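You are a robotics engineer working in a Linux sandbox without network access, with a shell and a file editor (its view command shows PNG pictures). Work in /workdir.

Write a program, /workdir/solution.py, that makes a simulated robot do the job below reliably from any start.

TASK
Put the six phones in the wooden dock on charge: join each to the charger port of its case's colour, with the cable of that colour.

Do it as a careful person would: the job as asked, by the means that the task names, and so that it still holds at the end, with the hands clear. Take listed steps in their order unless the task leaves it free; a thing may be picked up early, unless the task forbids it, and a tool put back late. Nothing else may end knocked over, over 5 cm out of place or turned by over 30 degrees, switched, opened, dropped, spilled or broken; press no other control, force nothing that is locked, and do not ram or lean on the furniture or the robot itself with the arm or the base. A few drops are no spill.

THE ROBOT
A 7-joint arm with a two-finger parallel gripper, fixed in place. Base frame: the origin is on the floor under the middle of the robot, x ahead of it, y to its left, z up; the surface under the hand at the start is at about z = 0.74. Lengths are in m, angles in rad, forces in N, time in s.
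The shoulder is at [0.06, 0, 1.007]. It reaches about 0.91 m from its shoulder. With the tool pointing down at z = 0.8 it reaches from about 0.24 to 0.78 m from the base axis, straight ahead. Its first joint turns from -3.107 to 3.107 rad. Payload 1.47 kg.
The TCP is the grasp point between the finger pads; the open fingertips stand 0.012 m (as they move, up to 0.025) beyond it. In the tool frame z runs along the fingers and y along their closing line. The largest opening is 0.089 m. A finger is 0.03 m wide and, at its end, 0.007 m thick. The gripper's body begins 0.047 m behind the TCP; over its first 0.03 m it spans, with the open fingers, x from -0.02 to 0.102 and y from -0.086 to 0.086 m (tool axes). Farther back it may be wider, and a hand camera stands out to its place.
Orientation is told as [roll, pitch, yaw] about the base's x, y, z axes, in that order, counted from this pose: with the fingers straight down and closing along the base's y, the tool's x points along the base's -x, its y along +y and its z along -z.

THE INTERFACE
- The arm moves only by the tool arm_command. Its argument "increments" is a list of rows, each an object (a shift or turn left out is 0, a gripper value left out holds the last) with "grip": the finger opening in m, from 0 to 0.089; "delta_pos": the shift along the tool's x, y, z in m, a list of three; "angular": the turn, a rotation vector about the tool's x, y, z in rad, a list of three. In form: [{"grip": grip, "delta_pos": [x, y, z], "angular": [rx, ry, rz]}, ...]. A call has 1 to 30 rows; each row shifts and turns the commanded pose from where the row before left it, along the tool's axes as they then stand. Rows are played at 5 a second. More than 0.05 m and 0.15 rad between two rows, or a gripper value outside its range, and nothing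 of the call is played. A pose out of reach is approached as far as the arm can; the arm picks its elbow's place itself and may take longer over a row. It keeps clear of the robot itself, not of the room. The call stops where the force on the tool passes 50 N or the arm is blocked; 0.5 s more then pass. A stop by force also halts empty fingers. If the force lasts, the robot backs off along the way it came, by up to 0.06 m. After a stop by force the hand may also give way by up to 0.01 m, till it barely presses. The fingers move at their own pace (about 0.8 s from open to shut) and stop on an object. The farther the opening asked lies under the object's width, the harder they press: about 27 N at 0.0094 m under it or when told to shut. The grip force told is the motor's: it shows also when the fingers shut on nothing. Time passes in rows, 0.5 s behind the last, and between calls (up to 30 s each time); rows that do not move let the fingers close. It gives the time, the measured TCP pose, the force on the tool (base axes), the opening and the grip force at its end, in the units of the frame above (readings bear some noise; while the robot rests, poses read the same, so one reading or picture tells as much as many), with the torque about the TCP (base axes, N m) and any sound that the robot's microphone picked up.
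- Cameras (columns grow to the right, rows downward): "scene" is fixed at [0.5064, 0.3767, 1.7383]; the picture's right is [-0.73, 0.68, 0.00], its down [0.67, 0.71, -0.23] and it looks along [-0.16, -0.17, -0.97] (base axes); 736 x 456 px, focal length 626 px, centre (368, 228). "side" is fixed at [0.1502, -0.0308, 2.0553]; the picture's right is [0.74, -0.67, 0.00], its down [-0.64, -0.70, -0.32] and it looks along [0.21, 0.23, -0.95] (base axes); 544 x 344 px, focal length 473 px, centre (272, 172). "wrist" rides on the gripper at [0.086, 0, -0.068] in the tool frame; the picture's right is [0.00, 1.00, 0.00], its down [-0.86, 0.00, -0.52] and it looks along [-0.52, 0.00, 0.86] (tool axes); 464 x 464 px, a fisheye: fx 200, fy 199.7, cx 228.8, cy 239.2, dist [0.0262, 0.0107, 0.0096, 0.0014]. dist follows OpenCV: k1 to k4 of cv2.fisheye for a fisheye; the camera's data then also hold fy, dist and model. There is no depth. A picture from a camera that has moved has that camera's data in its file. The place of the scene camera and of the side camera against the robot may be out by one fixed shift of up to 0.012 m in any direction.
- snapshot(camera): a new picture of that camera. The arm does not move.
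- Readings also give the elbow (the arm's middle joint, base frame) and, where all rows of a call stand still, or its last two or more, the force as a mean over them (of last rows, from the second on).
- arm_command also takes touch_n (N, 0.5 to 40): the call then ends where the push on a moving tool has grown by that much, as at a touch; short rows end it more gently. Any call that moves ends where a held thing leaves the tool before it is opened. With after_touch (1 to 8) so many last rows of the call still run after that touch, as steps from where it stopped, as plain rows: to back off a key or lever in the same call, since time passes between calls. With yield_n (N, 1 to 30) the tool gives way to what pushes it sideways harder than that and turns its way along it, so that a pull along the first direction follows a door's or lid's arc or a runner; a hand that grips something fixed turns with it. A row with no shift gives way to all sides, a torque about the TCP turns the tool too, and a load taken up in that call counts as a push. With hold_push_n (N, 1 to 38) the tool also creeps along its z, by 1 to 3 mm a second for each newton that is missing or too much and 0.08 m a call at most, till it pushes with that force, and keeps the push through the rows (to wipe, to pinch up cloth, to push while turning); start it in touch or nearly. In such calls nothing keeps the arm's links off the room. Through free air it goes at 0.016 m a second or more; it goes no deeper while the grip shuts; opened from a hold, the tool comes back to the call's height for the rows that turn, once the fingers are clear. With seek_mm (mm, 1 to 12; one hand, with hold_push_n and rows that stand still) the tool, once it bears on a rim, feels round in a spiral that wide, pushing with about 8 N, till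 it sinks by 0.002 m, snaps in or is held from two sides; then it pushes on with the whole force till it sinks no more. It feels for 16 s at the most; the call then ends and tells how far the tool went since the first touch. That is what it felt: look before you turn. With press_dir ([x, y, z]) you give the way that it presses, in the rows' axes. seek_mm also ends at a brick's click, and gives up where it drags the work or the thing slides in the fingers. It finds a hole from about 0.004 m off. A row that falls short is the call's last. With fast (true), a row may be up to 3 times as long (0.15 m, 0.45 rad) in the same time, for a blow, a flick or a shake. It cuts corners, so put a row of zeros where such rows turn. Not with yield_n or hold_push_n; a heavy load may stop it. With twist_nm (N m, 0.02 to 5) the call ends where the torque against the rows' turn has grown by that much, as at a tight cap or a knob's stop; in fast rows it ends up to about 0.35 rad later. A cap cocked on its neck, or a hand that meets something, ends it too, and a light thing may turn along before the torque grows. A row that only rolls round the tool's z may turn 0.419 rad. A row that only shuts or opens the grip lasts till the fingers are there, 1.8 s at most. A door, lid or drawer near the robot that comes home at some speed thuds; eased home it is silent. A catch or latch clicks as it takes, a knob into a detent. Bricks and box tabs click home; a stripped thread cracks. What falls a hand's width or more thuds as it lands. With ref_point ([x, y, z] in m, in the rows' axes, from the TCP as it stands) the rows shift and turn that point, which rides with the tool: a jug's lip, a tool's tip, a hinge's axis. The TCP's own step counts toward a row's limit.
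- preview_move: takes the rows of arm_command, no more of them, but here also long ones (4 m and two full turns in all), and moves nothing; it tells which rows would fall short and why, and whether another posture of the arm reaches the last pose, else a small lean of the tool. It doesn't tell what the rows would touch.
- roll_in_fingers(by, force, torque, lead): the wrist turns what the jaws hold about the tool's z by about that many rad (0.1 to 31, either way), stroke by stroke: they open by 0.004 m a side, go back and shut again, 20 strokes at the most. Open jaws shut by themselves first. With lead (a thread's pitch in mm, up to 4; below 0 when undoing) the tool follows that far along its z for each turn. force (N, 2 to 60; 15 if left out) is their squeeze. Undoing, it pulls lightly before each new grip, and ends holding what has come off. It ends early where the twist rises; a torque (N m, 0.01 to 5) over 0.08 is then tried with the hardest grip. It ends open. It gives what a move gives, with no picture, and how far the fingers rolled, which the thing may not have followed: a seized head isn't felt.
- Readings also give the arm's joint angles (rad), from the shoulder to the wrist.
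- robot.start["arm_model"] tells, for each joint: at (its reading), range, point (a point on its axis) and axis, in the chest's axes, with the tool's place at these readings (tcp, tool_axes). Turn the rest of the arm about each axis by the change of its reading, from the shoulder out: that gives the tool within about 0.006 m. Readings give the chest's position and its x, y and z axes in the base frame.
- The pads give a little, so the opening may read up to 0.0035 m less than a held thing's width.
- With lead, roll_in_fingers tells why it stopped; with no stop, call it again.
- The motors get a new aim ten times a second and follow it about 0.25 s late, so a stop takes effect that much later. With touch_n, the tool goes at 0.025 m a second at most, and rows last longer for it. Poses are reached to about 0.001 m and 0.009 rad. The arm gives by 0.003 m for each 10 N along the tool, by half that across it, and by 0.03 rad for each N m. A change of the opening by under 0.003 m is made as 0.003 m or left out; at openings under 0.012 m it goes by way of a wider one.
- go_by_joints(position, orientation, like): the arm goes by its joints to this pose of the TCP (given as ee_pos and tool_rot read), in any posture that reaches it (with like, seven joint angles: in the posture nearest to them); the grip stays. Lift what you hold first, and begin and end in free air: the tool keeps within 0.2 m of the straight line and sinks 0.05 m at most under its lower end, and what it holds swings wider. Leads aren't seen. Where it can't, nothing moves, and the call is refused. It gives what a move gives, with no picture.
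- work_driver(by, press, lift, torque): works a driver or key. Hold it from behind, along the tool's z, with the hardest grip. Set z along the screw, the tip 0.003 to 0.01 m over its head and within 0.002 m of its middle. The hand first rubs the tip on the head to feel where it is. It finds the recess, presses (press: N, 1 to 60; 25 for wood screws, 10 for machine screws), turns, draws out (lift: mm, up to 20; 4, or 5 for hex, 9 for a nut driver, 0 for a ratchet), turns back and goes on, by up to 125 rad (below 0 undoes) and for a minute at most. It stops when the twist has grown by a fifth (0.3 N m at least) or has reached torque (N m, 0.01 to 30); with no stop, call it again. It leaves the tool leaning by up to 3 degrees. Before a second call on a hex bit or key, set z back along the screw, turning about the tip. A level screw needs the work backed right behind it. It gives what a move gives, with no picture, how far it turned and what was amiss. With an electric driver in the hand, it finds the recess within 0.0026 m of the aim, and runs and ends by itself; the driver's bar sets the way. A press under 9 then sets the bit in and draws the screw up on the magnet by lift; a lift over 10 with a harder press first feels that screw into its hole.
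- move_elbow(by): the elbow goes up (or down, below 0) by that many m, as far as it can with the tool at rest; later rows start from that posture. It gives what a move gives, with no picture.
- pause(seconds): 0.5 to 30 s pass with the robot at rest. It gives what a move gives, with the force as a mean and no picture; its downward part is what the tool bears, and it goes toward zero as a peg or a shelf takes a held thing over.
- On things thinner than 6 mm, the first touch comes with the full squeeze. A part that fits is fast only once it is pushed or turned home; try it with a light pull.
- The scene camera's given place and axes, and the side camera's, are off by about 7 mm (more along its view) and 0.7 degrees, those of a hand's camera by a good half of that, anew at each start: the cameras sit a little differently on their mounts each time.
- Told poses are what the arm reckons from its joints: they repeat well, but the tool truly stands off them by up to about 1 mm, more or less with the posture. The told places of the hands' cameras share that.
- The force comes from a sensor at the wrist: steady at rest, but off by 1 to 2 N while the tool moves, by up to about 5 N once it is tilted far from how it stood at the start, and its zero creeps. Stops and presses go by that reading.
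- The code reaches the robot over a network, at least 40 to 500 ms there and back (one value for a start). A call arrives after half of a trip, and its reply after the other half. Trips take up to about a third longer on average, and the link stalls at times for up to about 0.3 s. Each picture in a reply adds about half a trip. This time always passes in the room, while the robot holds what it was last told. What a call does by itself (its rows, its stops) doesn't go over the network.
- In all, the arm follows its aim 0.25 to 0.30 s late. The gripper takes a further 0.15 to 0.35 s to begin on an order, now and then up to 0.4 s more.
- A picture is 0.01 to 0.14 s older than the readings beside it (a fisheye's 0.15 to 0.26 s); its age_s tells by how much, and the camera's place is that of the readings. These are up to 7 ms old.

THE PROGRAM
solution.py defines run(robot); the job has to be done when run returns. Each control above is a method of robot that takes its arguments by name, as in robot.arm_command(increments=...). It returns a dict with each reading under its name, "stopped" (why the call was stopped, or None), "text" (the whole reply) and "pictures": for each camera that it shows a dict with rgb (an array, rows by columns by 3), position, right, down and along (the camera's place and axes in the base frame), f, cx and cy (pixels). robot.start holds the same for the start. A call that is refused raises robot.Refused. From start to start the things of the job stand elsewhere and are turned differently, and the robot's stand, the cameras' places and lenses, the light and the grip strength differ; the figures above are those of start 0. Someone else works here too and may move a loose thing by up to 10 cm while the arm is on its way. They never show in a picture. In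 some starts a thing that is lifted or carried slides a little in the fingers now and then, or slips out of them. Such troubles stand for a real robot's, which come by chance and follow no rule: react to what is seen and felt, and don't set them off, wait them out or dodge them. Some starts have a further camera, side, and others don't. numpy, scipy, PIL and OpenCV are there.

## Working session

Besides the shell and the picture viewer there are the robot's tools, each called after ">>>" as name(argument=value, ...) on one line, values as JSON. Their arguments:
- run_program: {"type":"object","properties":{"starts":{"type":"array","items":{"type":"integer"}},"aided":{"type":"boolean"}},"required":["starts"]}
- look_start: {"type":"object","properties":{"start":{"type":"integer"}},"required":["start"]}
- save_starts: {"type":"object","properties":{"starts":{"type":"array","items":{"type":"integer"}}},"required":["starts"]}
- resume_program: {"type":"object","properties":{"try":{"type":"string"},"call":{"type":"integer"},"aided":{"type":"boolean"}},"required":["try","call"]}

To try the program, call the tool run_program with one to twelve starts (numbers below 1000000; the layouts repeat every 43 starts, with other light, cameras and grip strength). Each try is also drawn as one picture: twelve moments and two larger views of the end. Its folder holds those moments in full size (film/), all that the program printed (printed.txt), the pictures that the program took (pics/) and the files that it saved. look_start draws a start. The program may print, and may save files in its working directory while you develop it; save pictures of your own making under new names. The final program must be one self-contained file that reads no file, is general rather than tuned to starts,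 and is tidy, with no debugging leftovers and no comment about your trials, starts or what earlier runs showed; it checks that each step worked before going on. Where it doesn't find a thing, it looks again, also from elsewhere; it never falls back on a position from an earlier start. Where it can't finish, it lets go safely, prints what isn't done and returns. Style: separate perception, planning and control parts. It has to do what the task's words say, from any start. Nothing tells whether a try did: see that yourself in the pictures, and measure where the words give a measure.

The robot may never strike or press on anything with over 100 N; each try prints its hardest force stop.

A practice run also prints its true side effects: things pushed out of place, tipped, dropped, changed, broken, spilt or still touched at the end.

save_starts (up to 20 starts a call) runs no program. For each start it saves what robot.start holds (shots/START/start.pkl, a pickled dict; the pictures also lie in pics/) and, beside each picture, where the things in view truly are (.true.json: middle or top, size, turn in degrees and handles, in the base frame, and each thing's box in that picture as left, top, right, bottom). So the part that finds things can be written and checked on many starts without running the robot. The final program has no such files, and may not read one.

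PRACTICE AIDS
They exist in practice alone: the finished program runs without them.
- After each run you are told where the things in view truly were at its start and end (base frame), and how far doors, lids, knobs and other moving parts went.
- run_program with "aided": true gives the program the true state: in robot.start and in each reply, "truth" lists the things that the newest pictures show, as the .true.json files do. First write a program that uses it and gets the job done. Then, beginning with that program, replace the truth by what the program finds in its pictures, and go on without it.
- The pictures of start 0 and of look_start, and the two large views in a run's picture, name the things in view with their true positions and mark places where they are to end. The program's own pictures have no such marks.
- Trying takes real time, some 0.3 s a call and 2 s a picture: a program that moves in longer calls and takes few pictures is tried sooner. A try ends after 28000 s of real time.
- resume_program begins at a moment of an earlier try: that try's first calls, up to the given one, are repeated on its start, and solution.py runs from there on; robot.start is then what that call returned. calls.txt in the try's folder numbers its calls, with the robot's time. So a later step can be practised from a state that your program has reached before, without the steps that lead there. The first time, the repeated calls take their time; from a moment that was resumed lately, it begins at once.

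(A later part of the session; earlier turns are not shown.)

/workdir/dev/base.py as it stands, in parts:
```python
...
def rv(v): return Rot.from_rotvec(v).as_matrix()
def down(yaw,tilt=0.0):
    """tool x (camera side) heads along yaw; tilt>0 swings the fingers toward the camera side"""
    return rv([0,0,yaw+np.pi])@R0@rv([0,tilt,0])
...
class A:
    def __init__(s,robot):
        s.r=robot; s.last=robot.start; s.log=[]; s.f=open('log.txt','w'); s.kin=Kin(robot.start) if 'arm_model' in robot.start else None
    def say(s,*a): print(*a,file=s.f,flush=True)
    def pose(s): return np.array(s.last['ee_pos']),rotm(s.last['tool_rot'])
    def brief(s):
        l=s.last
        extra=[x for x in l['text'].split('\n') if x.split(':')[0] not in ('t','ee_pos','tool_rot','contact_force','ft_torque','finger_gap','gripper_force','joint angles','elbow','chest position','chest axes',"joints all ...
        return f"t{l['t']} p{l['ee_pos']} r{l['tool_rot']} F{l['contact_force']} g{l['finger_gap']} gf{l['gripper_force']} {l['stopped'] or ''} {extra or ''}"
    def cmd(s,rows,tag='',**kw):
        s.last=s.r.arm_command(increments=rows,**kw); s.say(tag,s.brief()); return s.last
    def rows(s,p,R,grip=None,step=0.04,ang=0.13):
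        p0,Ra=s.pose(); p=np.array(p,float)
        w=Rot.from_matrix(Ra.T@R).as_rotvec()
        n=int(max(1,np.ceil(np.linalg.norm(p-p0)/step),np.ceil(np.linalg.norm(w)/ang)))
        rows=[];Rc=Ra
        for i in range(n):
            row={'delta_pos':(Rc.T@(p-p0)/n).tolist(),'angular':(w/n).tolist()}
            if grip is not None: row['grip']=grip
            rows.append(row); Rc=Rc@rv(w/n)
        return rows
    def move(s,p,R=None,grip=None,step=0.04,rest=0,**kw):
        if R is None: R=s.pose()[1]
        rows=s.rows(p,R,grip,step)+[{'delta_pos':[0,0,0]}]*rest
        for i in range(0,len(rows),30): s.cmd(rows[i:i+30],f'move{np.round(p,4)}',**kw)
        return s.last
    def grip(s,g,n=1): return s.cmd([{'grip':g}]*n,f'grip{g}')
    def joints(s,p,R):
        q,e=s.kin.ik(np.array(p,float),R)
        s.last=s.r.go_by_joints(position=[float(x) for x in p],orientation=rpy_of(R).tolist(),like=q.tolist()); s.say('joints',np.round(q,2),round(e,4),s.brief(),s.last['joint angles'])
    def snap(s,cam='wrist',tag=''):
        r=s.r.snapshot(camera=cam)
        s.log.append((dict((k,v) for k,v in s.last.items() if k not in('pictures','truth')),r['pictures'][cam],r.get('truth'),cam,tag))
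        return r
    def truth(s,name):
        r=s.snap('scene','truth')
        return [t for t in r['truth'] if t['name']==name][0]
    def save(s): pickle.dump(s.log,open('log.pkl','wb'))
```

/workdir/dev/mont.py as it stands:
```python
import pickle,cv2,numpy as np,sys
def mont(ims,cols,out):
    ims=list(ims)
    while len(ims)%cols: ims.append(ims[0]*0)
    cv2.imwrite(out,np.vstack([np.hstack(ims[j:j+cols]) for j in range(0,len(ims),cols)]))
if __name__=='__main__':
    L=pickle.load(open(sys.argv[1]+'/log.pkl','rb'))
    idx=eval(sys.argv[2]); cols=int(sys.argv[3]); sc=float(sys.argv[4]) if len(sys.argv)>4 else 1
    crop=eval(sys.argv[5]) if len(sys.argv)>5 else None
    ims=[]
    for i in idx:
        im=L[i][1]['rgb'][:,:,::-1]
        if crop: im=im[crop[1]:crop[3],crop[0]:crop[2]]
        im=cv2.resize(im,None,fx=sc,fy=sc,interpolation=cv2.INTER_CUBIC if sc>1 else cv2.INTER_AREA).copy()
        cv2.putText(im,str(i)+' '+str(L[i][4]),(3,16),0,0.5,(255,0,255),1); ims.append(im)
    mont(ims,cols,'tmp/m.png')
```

View /workdir/tmp/m.png

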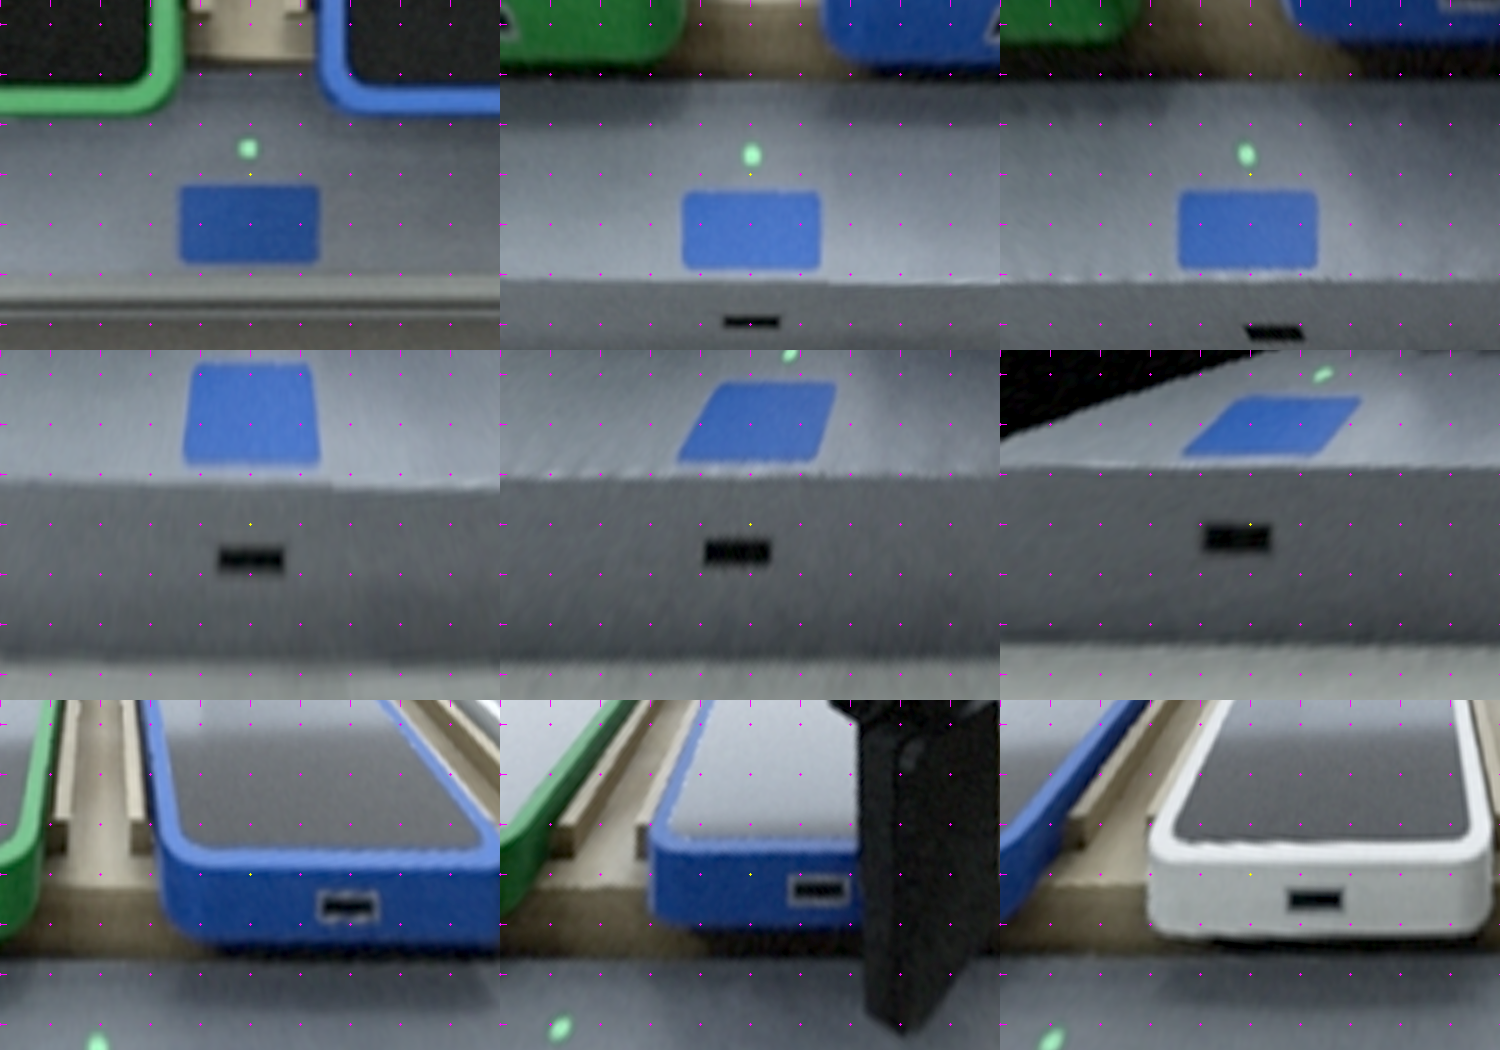

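```bash
cd /workdir; python3 - <<'E'
s=open('dev/base.py').read()
s=s.replace("s.r=robot; s.last=robot.start;","s.r=robot; s.last=robot.start; s.aim=s.pose();")
s=s.replace("""        s.last=s.r.arm_command(increments=rows,**kw); s.say(tag,s.brief()); return s.last""",
"""        s.last=s.r.arm_command(increments=rows,**kw); s.say(tag,s.brief())
        p,R=s.aim
        for r in rows: p=p+R@np.array(r.get('delta_pos',[0,0,0.])); R=R@rv(r.get('angular',[0,0,0.]))
        s.aim=(p,R)
        if s.last['stopped'] or 'hold_push_n' in kw or 'yield_n' in kw: s.aim=s.pose()
        return s.last""")
s=s.replace("p0,Ra=s.pose(); p=np.array(p,float)","p0,Ra=s.aim; p=np.array(p,float)")
s=s.replace("if R is None: R=s.pose()[1]","if R is None: R=s.aim[1]")
s=s.replace("s.say('joints',","s.aim=(np.array(p,float),R); s.say('joints',")
open('dev/base.py','w').write(s)
E
cat > dev/t3.py <<'E'
def run(robot):
    a=A(robot)
    try:
        a.joints([0.45,-0.1,0.9],down(0))
        for g in (0.045,0.03,0.016,0.012):
            a.move([0.45,-0.13,0.775],down(0),g,rest=3); a.move([0.45,-0.13,0.755],step=0.002,touch_n=3); a.cmd([{'delta_pos':[0,0,0]}]*2,'z')
        a.move([0.45,-0.13,0.82],down(0),0.03)
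        t=a.truth('green wide plug'); h=np.radians(t['yaw']+90); d=np.array([np.cos(h),np.sin(h),0])
        p=np.array(t['centre'])-0.005*d; p[2]=0.80
        a.move(p,down(h),0.03,rest=1); a.snap(tag='over')
        p[2]=0.766; a.move(p,step=0.01,rest=1); a.snap(tag='at')
        a.grip(0.0); a.grip(0.0); a.snap(tag='held')
        zg=a.pose()[0][2]; dz=zg-0.7445
        p[2]=0.81; a.move(p,step=0.015,rest=1); a.snap(tag='lifted'); a.say(a.truth('green wide plug'))
        q=np.array([0.529-0.027-0.03,-0.0592,0.81]); a.move(q,down(0),step=0.02,rest=1); a.snap(tag='carried'); a.say(a.truth('green wide plug'))
        q[2]=0.7605+dz; a.move(q,step=0.01); q[0]+=0.026; a.move(q,step=0.005,rest=1); a.snap(tag='pre'); a.say(a.truth('green wide plug'))
        for i in range(22):
            q[0]+=0.001; r=a.move(q,rest=1)
            if np.linalg.norm(r['contact_force'])>25: break
        a.snap(tag='in'); a.say(a.truth('green wide plug')); a.say(a.truth('green narrow plug'))
    finally: a.save()
E
cat dev/base.py dev/t3.py > solution.py
```

```text
(no output)
```

>>> run_program(starts=[1], aided=true)

```text
start 1: the program ran to its end; ended at 63 s after 57 calls; force stops 0; side effects: bay green lead a is still touched; picture: runs/007_start1/film.png
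truly, at the start (base frame, m): green usb cable middle [0.394, 0.079, 0.742]; green wide plug middle [0.453, 0.132, 0.744], turned -56.0 degrees; green narrow plug middle [0.478, 0.095, 0.744], turned -56.0 degrees; black usb cable middle [0.29, -0.02, 0.742]; black wide plug middle [0.353, 0.034, 0.744], turned -65.0 degrees; black narrow plug middle [0.372, -0.005, 0.744], turned -65.0 degrees; red usb cable middle [0.391, -0.04, 0.742]; red wide plug middle [0.475, -0.024, 0.744], turned -100.0 degrees; red narrow plug middle [0.468, -0.068, 0.744], turned -100.0 degrees; white usb cable middle [0.315, -0.196, 0.742]; white wide plug middle [0.379, -0.143, 0.744], turned -65.0 degrees; white narrow plug middle [0.398, -0.183, 0.744], turned -65.0 degrees; yellow usb cable middle [0.307, -0.286, 0.742]; yellow wide plug middle [0.377, -0.24, 0.744], turned -72.0 degrees; yellow narrow plug middle [0.391, -0.281, 0.744], turned -72.0 degrees; blue usb cable middle [0.393, -0.344, 0.742]
truly, at the end (base frame, m): green usb cable middle [0.438, -0.033, 0.76]; green wide plug middle [0.517, -0.06, 0.762], turned -90.0 degrees; green narrow plug middle [0.47, 0.051, 0.747], turned -15.0 degrees; black usb cable middle [0.29, -0.02, 0.742]; black wide plug middle [0.353, 0.034, 0.744], turned -65.0 degrees; black narrow plug middle [0.372, -0.005, 0.744], turned -65.0 degrees; red usb cable middle [0.391, -0.04, 0.742]; red wide plug middle [0.475, -0.024, 0.744], turned -99.0 degrees; red narrow plug middle [0.468, -0.068, 0.744], turned -100.0 degrees; white usb cable middle [0.315, -0.196, 0.742]; white wide plug middle [0.379, -0.143, 0.744], turned -65.0 degrees; white narrow plug middle [0.398, -0.183, 0.744], turned -65.0 degrees; yellow usb cable middle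 [0.307, -0.286, 0.742]; yellow wide plug middle [0.377, -0.24, 0.744], turned -72.0 degrees; yellow narrow plug middle [0.391, -0.281, 0.744], turned -72.0 degrees; blue usb cable middle [0.393, -0.344, 0.742]
```

```bash
cd /workdir; sed -e "s/'mean force.*//; s/'size.*'yaw/yaw/; s/, 'box.*//" runs/007_start1/log.txt | cut -c1-190; python3 dev/mont.py runs/007_start1 "[1,2,3,4,6,8,10]" 4 1 "(0,0,464,390)"
```

```text
joints [-0.25 -0.13 -0.    2.39  0.    0.88 -0.25] 0.0 t3.3 p[0.4498, -0.1007, 0.8998] r[-0.005, 0.002, 3.14] F[-0.2, -0.3, -0.1] g0.0888 gf0.1   [-0.192, -0.134, -0.061, 2.393, -0.005, 0.88
move[ 0.45  -0.13   0.775] t5.4 p[0.4493, -0.1301, 0.7755] r[0.005, 0.002, -3.14] F[0.1, 0.1, -0.3] g0.0448 gf0.0  [
move[ 0.45  -0.13   0.755] t7.7 p[0.4501, -0.1303, 0.7635] r[0.005, 0.002, -3.14] F[0.1, 0.1, 0.6] g0.0448 gf0.2 stopped in row 8: the force on the tool changed by as much as was asked; the 
z t8.7 p[0.4501, -0.1303, 0.7635] r[0.005, 0.002, -3.14] F[0.1, 0.0, 0.4] g0.0448 gf0.5  [
move[ 0.45  -0.13   0.775] t10.1 p[0.4495, -0.13, 0.7754] r[-0.007, -0.002, -3.14] F[-0.1, -0.1, -0.4] g0.0297 gf0.1  [
move[ 0.45  -0.13   0.755] t12.3 p[0.4498, -0.13, 0.765] r[-0.007, -0.004, -3.14] F[-0.7, 0.3, 0.8] g0.0297 gf0.1 stopped in row 8: the force on the tool changed by as much as was asked; the
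z t13.3 p[0.4499, -0.13, 0.765] r[-0.007, -0.004, -3.14] F[-0.4, 0.1, 0.5] g0.0297 gf0.1  [
move[ 0.45  -0.13   0.775] t14.8 p[0.4503, -0.1293, 0.775] r[0.002, 0.001, 3.137] F[-0.1, 0.1, -0.3] g0.0157 gf0.0  [
move[ 0.45  -0.13   0.755] t16.9 p[0.4505, -0.1295, 0.765] r[0.002, 0.001, 3.137] F[0.2, 0.0, 0.6] g0.0157 gf0.1 stopped in row 7: the force on the tool changed by as much as was asked; the 
z t17.9 p[0.4503, -0.1294, 0.765] r[0.002, 0.001, 3.137] F[0.0, 0.0, 0.6] g0.0157 gf0.0  [
move[ 0.45  -0.13   0.775] t19.4 p[0.4499, -0.1305, 0.7756] r[0.0, 0.0, -3.138] F[0.2, -0.1, 0.0] g0.0116 gf0.1  [
move[ 0.45  -0.13   0.755] t21.5 p[0.4498, -0.1309, 0.7649] r[0.0, 0.0, -3.138] F[0.3, 0.2, 0.5] g0.0116 gf0.1 stopped in row 8: the force on the tool changed by as much as was asked; the co
z t22.6 p[0.4497, -0.1308, 0.7649] r[0.0, 0.0, -3.138] F[-0.1, 0.0, 0.0] g0.0116 gf0.1  [
move[ 0.45 -0.13  0.82] t23.6 p[0.4493, -0.1291, 0.8199] r[0.0, 0.002, -3.14] F[0.0, 0.1, 0.0] g0.0297 gf0.0  
move[0.4489 0.1292 0.8   ] t26.0 p[0.4494, 0.13, 0.7998] r[0.003, -0.002, -2.55] F[-0.2, 0.1, -0.1] g0.0297 gf0.1  
move[0.4489 0.1292 0.766 ] t27.8 p[0.449, 0.13, 0.7657] r[0.002, 0.0, -2.55] F[0.0, 0.0, -0.2] g0.0297 gf0.0  
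grip0.0 t29.5 p[0.4489, 0.1301, 0.7659] r[0.002, 0.0, -2.55] F[0.0, 0.2, 0.2] g0.0159 gf28.6  [
grip0.0 t30.3 p[0.4489, 0.13, 0.7659] r[0.002, 0.0, -2.55] F[-0.2, 0.2, 0.4] g0.0159 gf28.0  [
move[0.4489 0.1292 0.81  ] t31.9 p[0.4493, 0.1296, 0.8101] r[0.002, 0.0, -2.55] F[-0.1, -0.2, -0.1] g0.0159 gf28.1  
{'name': 'green wide plug', 'centre': [0.453, 0.132, 0.789], yaw': -56.0, 'tilt': 90, 'foot_top_z': [0.784, 0.793]}
move[ 0.472  -0.0592  0.81  ] t35.1 p[0.4717, -0.0593, 0.8099] r[0.0, 0.002, -3.142] F[-0.2, 0.6, -0.1] g0.0159 gf27.6  
{'name': 'green wide plug', 'centre': [0.477, -0.059, 0.789], yaw': -90.0, 'tilt': 90, 'foot_top_z': [0.784, 0.793]}
move[ 0.472  -0.0592  0.7819] t36.8 p[0.4718, -0.0587, 0.7819] r[0.0, 0.002, -3.14] F[0.0, 0.1, 0.1] g0.0159 gf28.0  
move[ 0.498  -0.0592  0.7819] t38.8 p[0.4977, -0.0592, 0.7816] r[0.0, 0.002, -3.14] F[-0.1, -0.1, 0.2] g0.0159 gf27.6  
{'name': 'green wide plug', 'centre': [0.503, -0.059, 0.76], yaw': -90.0, 'tilt': 90, 'foot_top_z': [0.756, 0.765]}
move[ 0.499  -0.0592  0.7819] t40.2 p[0.4988, -0.0583, 0.7815] r[0.0, 0.002, -3.14] F[-0.1, 0.2, 0.0] g0.0159 gf27.9  
move[ 0.5    -0.0592  0.7819] t41.3 p[0.4997, -0.0589, 0.7814] r[0.0, 0.002, -3.14] F[-0.4, 0.3, 0.0] g0.0159 gf28.0  
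move[ 0.501  -0.0592  0.7819] t42.3 p[0.5006, -0.0594, 0.7817] r[0.0, 0.002, -3.14] F[-0.3, 0.5, -0.2] g0.0159 gf27.9  
move[ 0.502  -0.0592  0.7819] t43.3 p[0.5021, -0.0586, 0.7814] r[0.0, 0.002, -3.14] F[-0.4, 0.2, -0.3] g0.0159 gf28.5  
move[ 0.503  -0.0592  0.7819] t44.4 p[0.5032, -0.0592, 0.7812] r[0.0, 0.002, -3.14] F[-0.6, 0.3, -0.3] g0.0159 gf28.1  
move[ 0.504  -0.0592  0.7819] t45.4 p[0.5039, -0.059, 0.7813] r[0.0, 0.002, -3.14] F[-1.0, -0.1, -0.2] g0.0159 gf28.3  
move[ 0.505  -0.0592  0.7819] t46.4 p[0.5042, -0.0593, 0.7814] r[0.0, 0.0, -3.14] F[-2.6, 0.4, 0.6] g0.0159 gf27.5  
move[ 0.506  -0.0592  0.7819] t47.5 p[0.5047, -0.0594, 0.7827] r[0.0, 0.0, -3.142] F[-4.4, -0.7, 2.8] g0.0159 gf28.9  
move[ 0.507  -0.0592  0.7819] t48.5 p[0.5052, -0.0595, 0.7826] r[0.0, 0.0, -3.142] F[-4.9, -0.3, 2.8] g0.0159 gf27.7  
move[ 0.508  -0.0592  0.7819] t49.5 p[0.5052, -0.0595, 0.7827] r[0.0, -0.002, 3.14] F[-7.6, -0.9, 5.0] g0.0159 gf28.1  
move[ 0.509  -0.0592  0.7819] t50.6 p[0.5054, -0.0595, 0.7827] r[0.0, -0.004, 3.141] F[-9.1, -0.4, 5.7] g0.0159 gf28.0  
move[ 0.51   -0.0592  0.7819] t51.6 p[0.5059, -0.0596, 0.7829] r[0.0, -0.005, -3.142] F[-10.3, 0.1, 6.5] g0.0159 gf27.8  
move[ 0.511  -0.0592  0.7819] t52.6 p[0.5072, -0.0597, 0.7828] r[0.0, -0.005, 3.139] F[-9.8, -1.2, 6.0] g0.0159 gf27.7  
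move[ 0.512  -0.0592  0.7819] t53.7 p[0.5076, -0.0597, 0.7828] r[0.0, -0.007, 3.14] F[-11.4, -0.8, 6.8] g0.0159 gf27.9  
move[ 0.513  -0.0592  0.7819] t54.7 p[0.508, -0.0598, 0.7827] r[0.0, -0.009, 3.142] F[-13.4, -0.2, 7.6] g0.0159 gf27.5  
move[ 0.514  -0.0592  0.7819] t55.7 p[0.5082, -0.0598, 0.7828] r[0.0, -0.009, 3.142] F[-14.0, 0.0, 7.9] g0.0159 gf27.5  
move[ 0.515  -0.0592  0.7819] t56.8 p[0.5122, -0.0597, 0.7827] r[0.0, -0.003, 3.14] F[-7.9, -0.9, 5.1] g0.0159 gf28.0  ['heard: snap']
move[ 0.516  -0.0592  0.7819] t57.8 p[0.5123, -0.0598, 0.7827] r[0.0, -0.005, 3.142] F[-9.5, -0.1, 5.8] g0.0159 gf27.3  
move[ 0.517  -0.0592  0.7819] t58.8 p[0.5124, -0.0597, 0.7827] r[0.0, -0.009, 3.14] F[-12.1, -0.8, 7.5] g0.0159 gf28.2  
move[ 0.518  -0.0592  0.7819] t59.9 p[0.5125, -0.0598, 0.7827] r[0.0, -0.01, 3.141] F[-14.1, -0.3, 8.8] g0.0159 gf27.6  
move[ 0.519  -0.0592  0.7819] t60.9 p[0.5125, -0.0598, 0.7827] r[0.0, -0.01, 3.141] F[-14.0, -0.1, 8.5] g0.0159 gf28.4  
move[ 0.52   -0.0592  0.7819] t61.9 p[0.5126, -0.0598, 0.7828] r[0.0, -0.012, 3.14] F[-16.7, -0.5, 10.1] g0.0159 gf27.6  
{'name': 'green wide plug', 'centre': [0.517, -0.06, 0.762], yaw': -90.0, 'tilt': 91, 'foot_top_z': [0.757, 0.766]}
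{'name': 'green narrow plug', 'centre': [0.47, 0.052, 0.747], yaw': -13.0, 'tilt': 91, 'foot_top_z': [0.74, 0.754]}
```

View /workdir/tmp/m.png

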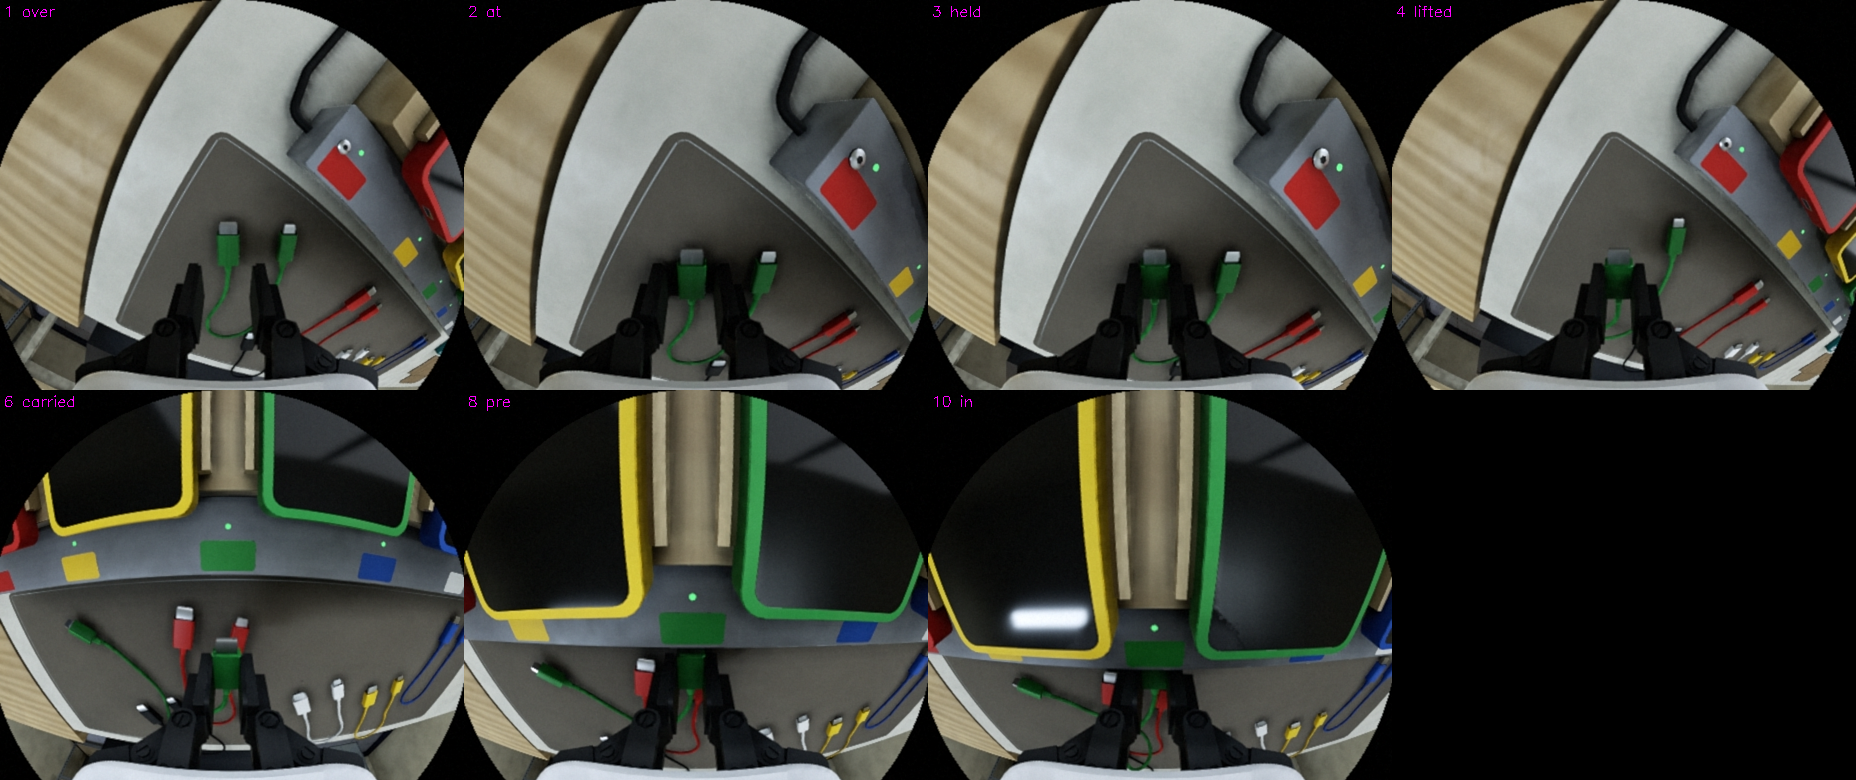

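View /workdir/runs/007_start1/film.png

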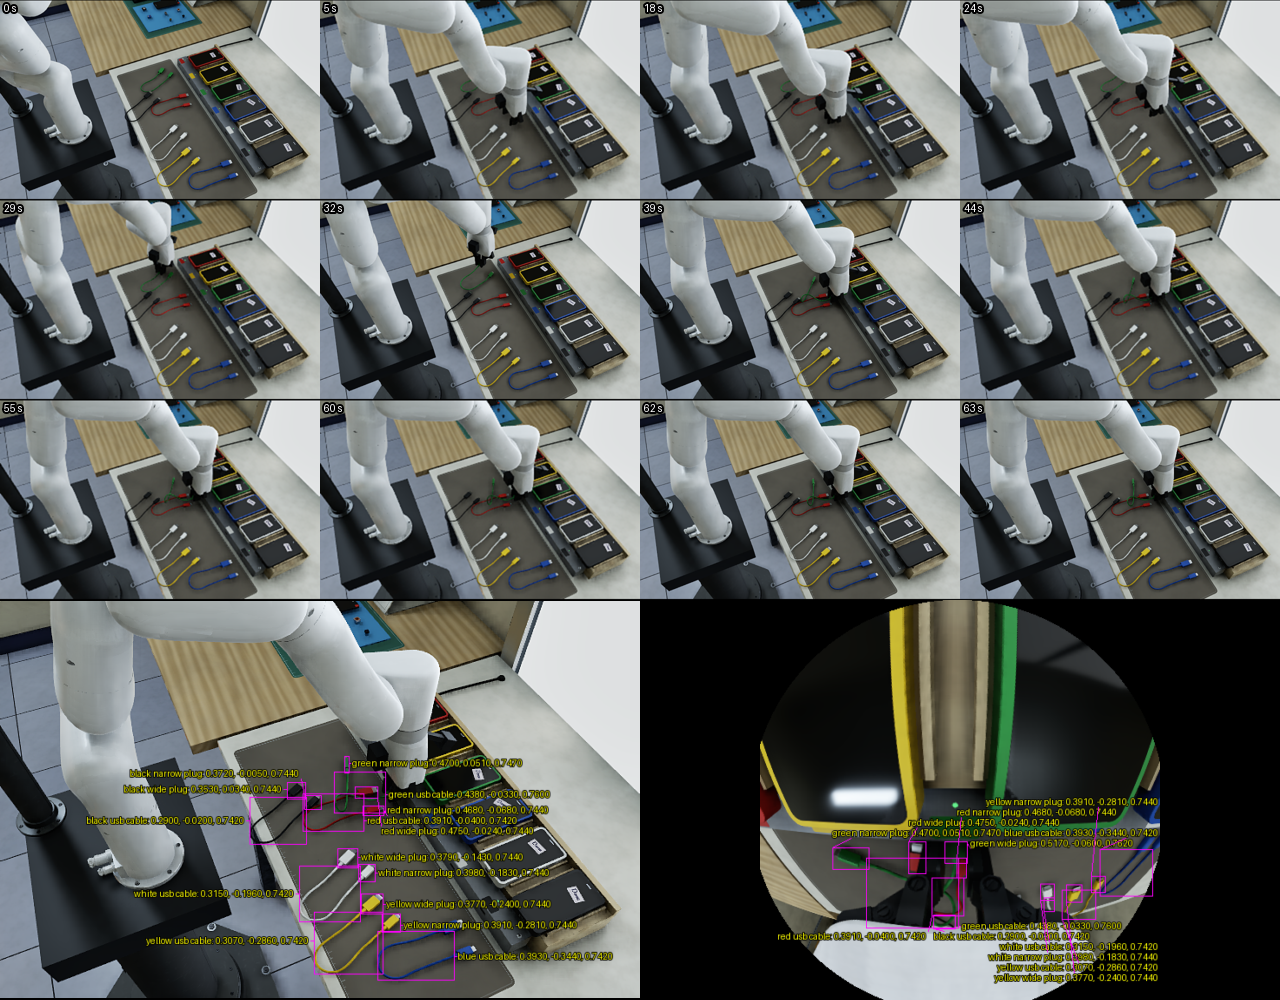

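```bash
cd /workdir; python3 - <<'E'
s=open('dev/base.py').read()
s=s.replace("    def save(s):","""    def tell(s,col,tag):
        r=s.snap('scene',tag)
        s.say('TRUE',tag,[(t['centre'],t['yaw']+90,t['tilt'],t['foot_top_z']) for t in r['truth'] if t['name'].startswith(col) and 'plug' in t['name']])
    def save(s):""")
open('dev/base.py','w').write(s)
E
cat > dev/t4.py <<'E'
def run(robot):
    a=A(robot)
    try:
        a.joints([0.45,-0.1,0.9],down(0))
        col='white'
        t=a.truth(col+' wide plug'); h=np.radians(t['yaw']+90); d=np.array([np.cos(h),np.sin(h),0])
        p=np.array(t['centre'])-0.005*d; p[2]=0.80
        a.move(p,down(h),0.03); p[2]=0.766; a.move(p,step=0.01); a.grip(0.0)
        for z in (0.80,0.85,0.90,0.95,1.0,1.05):
            p[2]=z; a.move(p,step=0.02,rest=2); a.tell(col,f'z{z}')
        q=np.array([0.42,-0.18,1.05]); a.move(q,down(0),step=0.02,rest=2); a.tell(col,'over')
        for z in (0.95,0.90,0.85,0.80,0.783):
            q[2]=z; a.move(q,step=0.02,rest=2); a.tell(col,f'z{z}')
        q[0]=0.498; a.move(q,step=0.02,rest=2); a.tell(col,'fwd'); a.snap()
    finally: a.save()
E
cat dev/base.py dev/t4.py > solution.py
```

```text
(no output)
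```

>>> run_program(starts=[1], aided=true)

```text
start 1: the program ran to its end; ended at 33 s after 32 calls; force stops 0; side effects: bay white lead a is still touched; picture: runs/008_start1/film.png
truly, at the start (base frame, m): green usb cable middle [0.394, 0.079, 0.742]; green wide plug middle [0.453, 0.132, 0.744], turned -56.0 degrees; green narrow plug middle [0.478, 0.095, 0.744], turned -56.0 degrees; black usb cable middle [0.29, -0.02, 0.742]; black wide plug middle [0.353, 0.034, 0.744], turned -65.0 degrees; black narrow plug middle [0.372, -0.005, 0.744], turned -65.0 degrees; red usb cable middle [0.391, -0.04, 0.742]; red wide plug middle [0.475, -0.024, 0.744], turned -100.0 degrees; red narrow plug middle [0.468, -0.068, 0.744], turned -100.0 degrees; white usb cable middle [0.315, -0.196, 0.742]; white wide plug middle [0.379, -0.143, 0.744], turned -65.0 degrees; white narrow plug middle [0.398, -0.183, 0.744], turned -65.0 degrees; yellow usb cable middle [0.307, -0.286, 0.742]; yellow wide plug middle [0.377, -0.24, 0.744], turned -72.0 degrees; yellow narrow plug middle [0.391, -0.281, 0.744], turned -72.0 degrees; blue usb cable middle [0.393, -0.344, 0.742]
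truly, at the end (base frame, m): green usb cable middle [0.394, 0.079, 0.742]; green wide plug middle [0.453, 0.132, 0.744], turned -56.0 degrees; green narrow plug middle [0.478, 0.095, 0.744], turned -56.0 degrees; black usb cable middle [0.29, -0.02, 0.742]; black wide plug middle [0.353, 0.034, 0.744], turned -65.0 degrees; black narrow plug middle [0.372, -0.005, 0.744], turned -65.0 degrees; red usb cable middle [0.391, -0.04, 0.742]; red wide plug middle [0.475, -0.024, 0.744], turned -100.0 degrees; red narrow plug middle [0.468, -0.068, 0.744], turned -100.0 degrees; white usb cable middle [0.404, -0.141, 0.747]; white wide plug middle [0.503, -0.18, 0.761], turned -90.0 degrees; white narrow plug middle [0.365, -0.215, 0.744], turned -171.0 degrees; yellow usb cable middle [0.307, -0.286, 0.742]; yellow wide plug middle [0.377, -0.24, 0.744], turned -71.0 degrees; yellow narrow plug middle [0.391, -0.281, 0.744], turned -72.0 degrees; blue usb cable middle [0.393, -0.344, 0.742]
```

```bash
cd /workdir; grep TRUE runs/008_start1/log.txt; python3 dev/mont.py runs/008_start1 "range(1,14)" 5 1 "(230,60,600,456)"
```

```text
TRUE z0.8 [([0.379, -0.143, 0.778], 25.0, 90, [0.773, 0.783]), ([0.398, -0.183, 0.744], 25.0, 90, [0.74, 0.749])]
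TRUE z0.85 [([0.379, -0.143, 0.828], 25.0, 90, [0.824, 0.833]), ([0.4, -0.183, 0.749], 19.0, 74, [0.738, 0.76])]
TRUE z0.9 [([0.379, -0.143, 0.878], 25.0, 90, [0.874, 0.883]), ([0.403, -0.183, 0.752], 3.0, 58, [0.737, 0.768])]
TRUE z0.95 [([0.379, -0.143, 0.929], 25.0, 90, [0.924, 0.933]), ([0.376, -0.189, 0.757], -41.0, 40, [0.737, 0.777])]
TRUE z1.0 [([0.38, -0.143, 0.978], 25.0, 90, [0.974, 0.983]), ([0.337, -0.194, 0.761], 259.0, 15, [0.741, 0.782])]
TRUE z1.05 [([0.379, -0.143, 1.029], 25.0, 90, [1.025, 1.034]), ([0.322, -0.191, 0.808], 251.0, 11, [0.788, 0.828])]
TRUE over [([0.425, -0.18, 1.029], 0.0, 90, [1.024, 1.033]), ([0.34, -0.198, 0.807], 219.0, 9, [0.787, 0.828])]
TRUE z0.95 [([0.425, -0.18, 0.928], 0.0, 90, [0.924, 0.933]), ([0.345, -0.207, 0.759], 247.0, 26, [0.739, 0.779])]
TRUE z0.9 [([0.425, -0.18, 0.878], 0.0, 90, [0.874, 0.883]), ([0.35, -0.215, 0.756], -78.0, 45, [0.737, 0.775])]
TRUE z0.85 [([0.425, -0.18, 0.828], 0.0, 90, [0.824, 0.833]), ([0.358, -0.222, 0.752], -51.0, 66, [0.737, 0.766])]
TRUE z0.8 [([0.426, -0.18, 0.778], 0.0, 90, [0.773, 0.783]), ([0.358, -0.22, 0.746], -31.0, 90, [0.74, 0.752])]
TRUE z0.783 [([0.426, -0.18, 0.762], 0.0, 90, [0.757, 0.766]), ([0.359, -0.22, 0.744], -31.0, 90, [0.74, 0.749])]
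TRUE fwd [([0.503, -0.18, 0.761], 0.0, 90, [0.756, 0.766]), ([0.365, -0.215, 0.744], -80.0, 90, [0.74, 0.748])]
```

View /workdir/tmp/m.png

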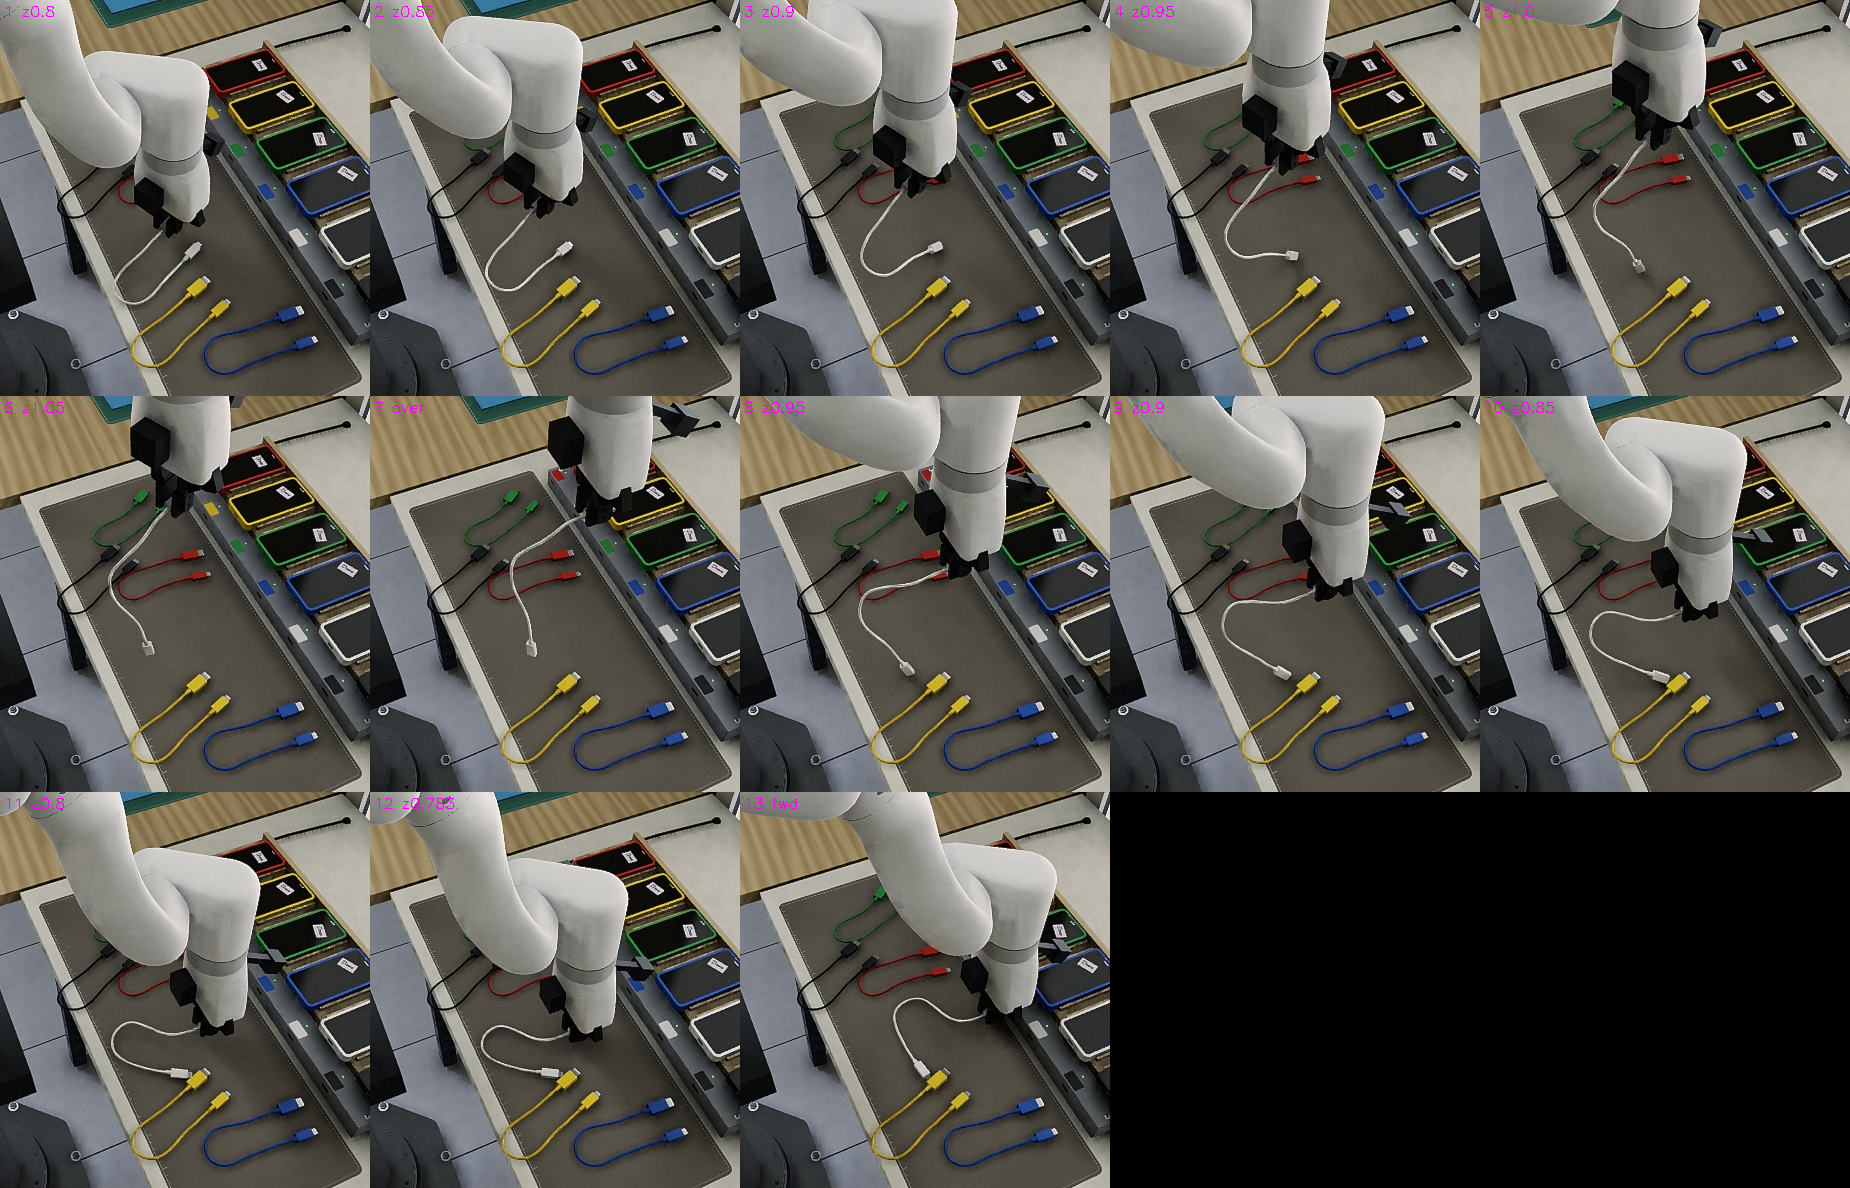

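```bash
cd /workdir; cat > dev/t5.py <<'E'
def pick(a,name,back):
    t=a.truth(name); h=np.radians(t['yaw']+90); d=np.array([np.cos(h),np.sin(h),0])
    p=np.array(t['centre'])-back*d; p[2]=0.80
    a.move(p,down(h),0.028); p[2]=0.766; a.move(p,step=0.01); a.grip(0.0); return p
def run(robot):
    a=A(robot)
    try:
        a.joints([0.45,-0.1,0.9],down(0))
        for p,y,t in [([0.42,-0.2,0.79],0,0.6),([0.40,-0.26,0.785],0,0.7),([0.44,-0.17,0.80],0,0.6),([0.50,-0.2,0.84],0,0.45),([0.53,-0.15,0.86],1.3,0),([0.51,-0.25,0.81],2.3,0),([0.50,-0.2,0.85],0,0),([0.53,-0.12,0.85],-1.3,0),([0.50,-0.06,0.81],-2.4,0)]:
            a.move(p,down(y,t)); a.snap(tag='fast'); a.cmd([{'delta_pos':[0,0,0]}]*3,'rest'); a.snap(tag='rest')
        a.move([0.45,-0.1,0.86],down(-1.0))
        col='white'; y=-0.2394
        p=pick(a,col+' wide plug',0.005); p[2]=1.03; a.move(p,step=0.02)
        a.move([0.565,-0.282,1.03],down(0),step=0.02,rest=3); a.tell(col,'over')
        a.move([0.565,-0.282,0.99],step=0.01); a.tell(col,'touch')
        a.move([0.485,y,0.83],step=0.015); a.tell(col,'low')
        a.move([0.485,y,0.7832],step=0.01); a.move([0.498,y,0.7832],step=0.005); a.tell(col,'pre')
        a.move([0.528,y,0.7832],step=0.002,touch_n=22); a.tell(col,'in')
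        a.cmd([{'delta_pos':[0,0,0]}]*2,'rest')
        a.grip(0.028); a.move(a.pose()[0]+[0,0,0.05],step=0.015); a.tell(col,'released'); a.snap()
        p=pick(a,col+' narrow plug',0.005); a.snap(tag='held'); p[2]=0.815; a.move(p,step=0.015)
        y-=0.045
        a.move([0.52,y,0.815],down(0),step=0.015); a.move([0.535,y,0.809],step=0.005,rest=1); a.tell(col,'pre'); a.snap(tag='pre')
        a.move([0.565,y,0.809],step=0.002,touch_n=4); a.tell(col,'touch')
        r=a.cmd([{'delta_pos':[0,0,0]}]*5,'seek',hold_push_n=20,seek_mm=4,press_dir=[1,0,0]); a.tell(col,'seek'); a.snap(tag='seek')
        a.grip(0.024); a.move(a.pose()[0]+[0,0,0.06],step=0.015); a.tell(col,'released'); a.snap()
        a.move([0.40,-0.25,0.86],down(0,0.4),rest=1); a.snap(); a.move([0.42,-0.1,0.82],down(1.57,0),rest=1); a.snap(); a.snap('scene')
    finally: a.save()
E
cat dev/base.py dev/t5.py > solution.py
```

```text
(no output)
```

>>> run_program(starts=[1], aided=true)

```text
start 1: the program ran to its end; ended at 109 s after 83 calls; force stops 0; side effects: none; picture: runs/009_start1/film.png
truly, at the start (base frame, m): green usb cable middle [0.394, 0.079, 0.742]; green wide plug middle [0.453, 0.132, 0.744], turned -56.0 degrees; green narrow plug middle [0.478, 0.095, 0.744], turned -56.0 degrees; black usb cable middle [0.29, -0.02, 0.742]; black wide plug middle [0.353, 0.034, 0.744], turned -65.0 degrees; black narrow plug middle [0.372, -0.005, 0.744], turned -65.0 degrees; red usb cable middle [0.391, -0.04, 0.742]; red wide plug middle [0.475, -0.024, 0.744], turned -100.0 degrees; red narrow plug middle [0.468, -0.068, 0.744], turned -100.0 degrees; white usb cable middle [0.315, -0.196, 0.742]; white wide plug middle [0.379, -0.143, 0.744], turned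 -65.0 degrees; white narrow plug middle [0.398, -0.183, 0.744], turned -65.0 degrees; yellow usb cable middle [0.307, -0.286, 0.742]; yellow wide plug middle [0.377, -0.24, 0.744], turned -72.0 degrees; yellow narrow plug middle [0.391, -0.281, 0.744], turned -72.0 degrees; blue usb cable middle [0.393, -0.344, 0.742]
truly, at the end (base frame, m): green usb cable middle [0.394, 0.079, 0.742]; green wide plug middle [0.453, 0.132, 0.744], turned -56.0 degrees; green narrow plug middle [0.478, 0.095, 0.744], turned -56.0 degrees; black usb cable middle [0.29, -0.02, 0.742]; black wide plug middle [0.353, 0.034, 0.744], turned -65.0 degrees; black narrow plug middle [0.372, -0.005, 0.744], turned -65.0 degrees; red usb cable middle [0.391, -0.04, 0.742]; red wide plug middle [0.475, -0.024, 0.744], turned -100.0 degrees; red narrow plug middle [0.468, -0.068, 0.744], turned -100.0 degrees; white usb cable middle [0.423, -0.256, 0.752]; white wide plug middle [0.517, -0.24, 0.762], turned -90.0 degrees; white narrow plug middle [0.48, -0.316, 0.745], turned -113.0 degrees; yellow usb cable middle [0.313, -0.281, 0.742]; yellow wide plug middle [0.393, -0.244, 0.744], turned -78.0 degrees; yellow narrow plug middle [0.391, -0.282, 0.744], turned -71.0 degrees; blue usb cable middle [0.393, -0.344, 0.742]
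```

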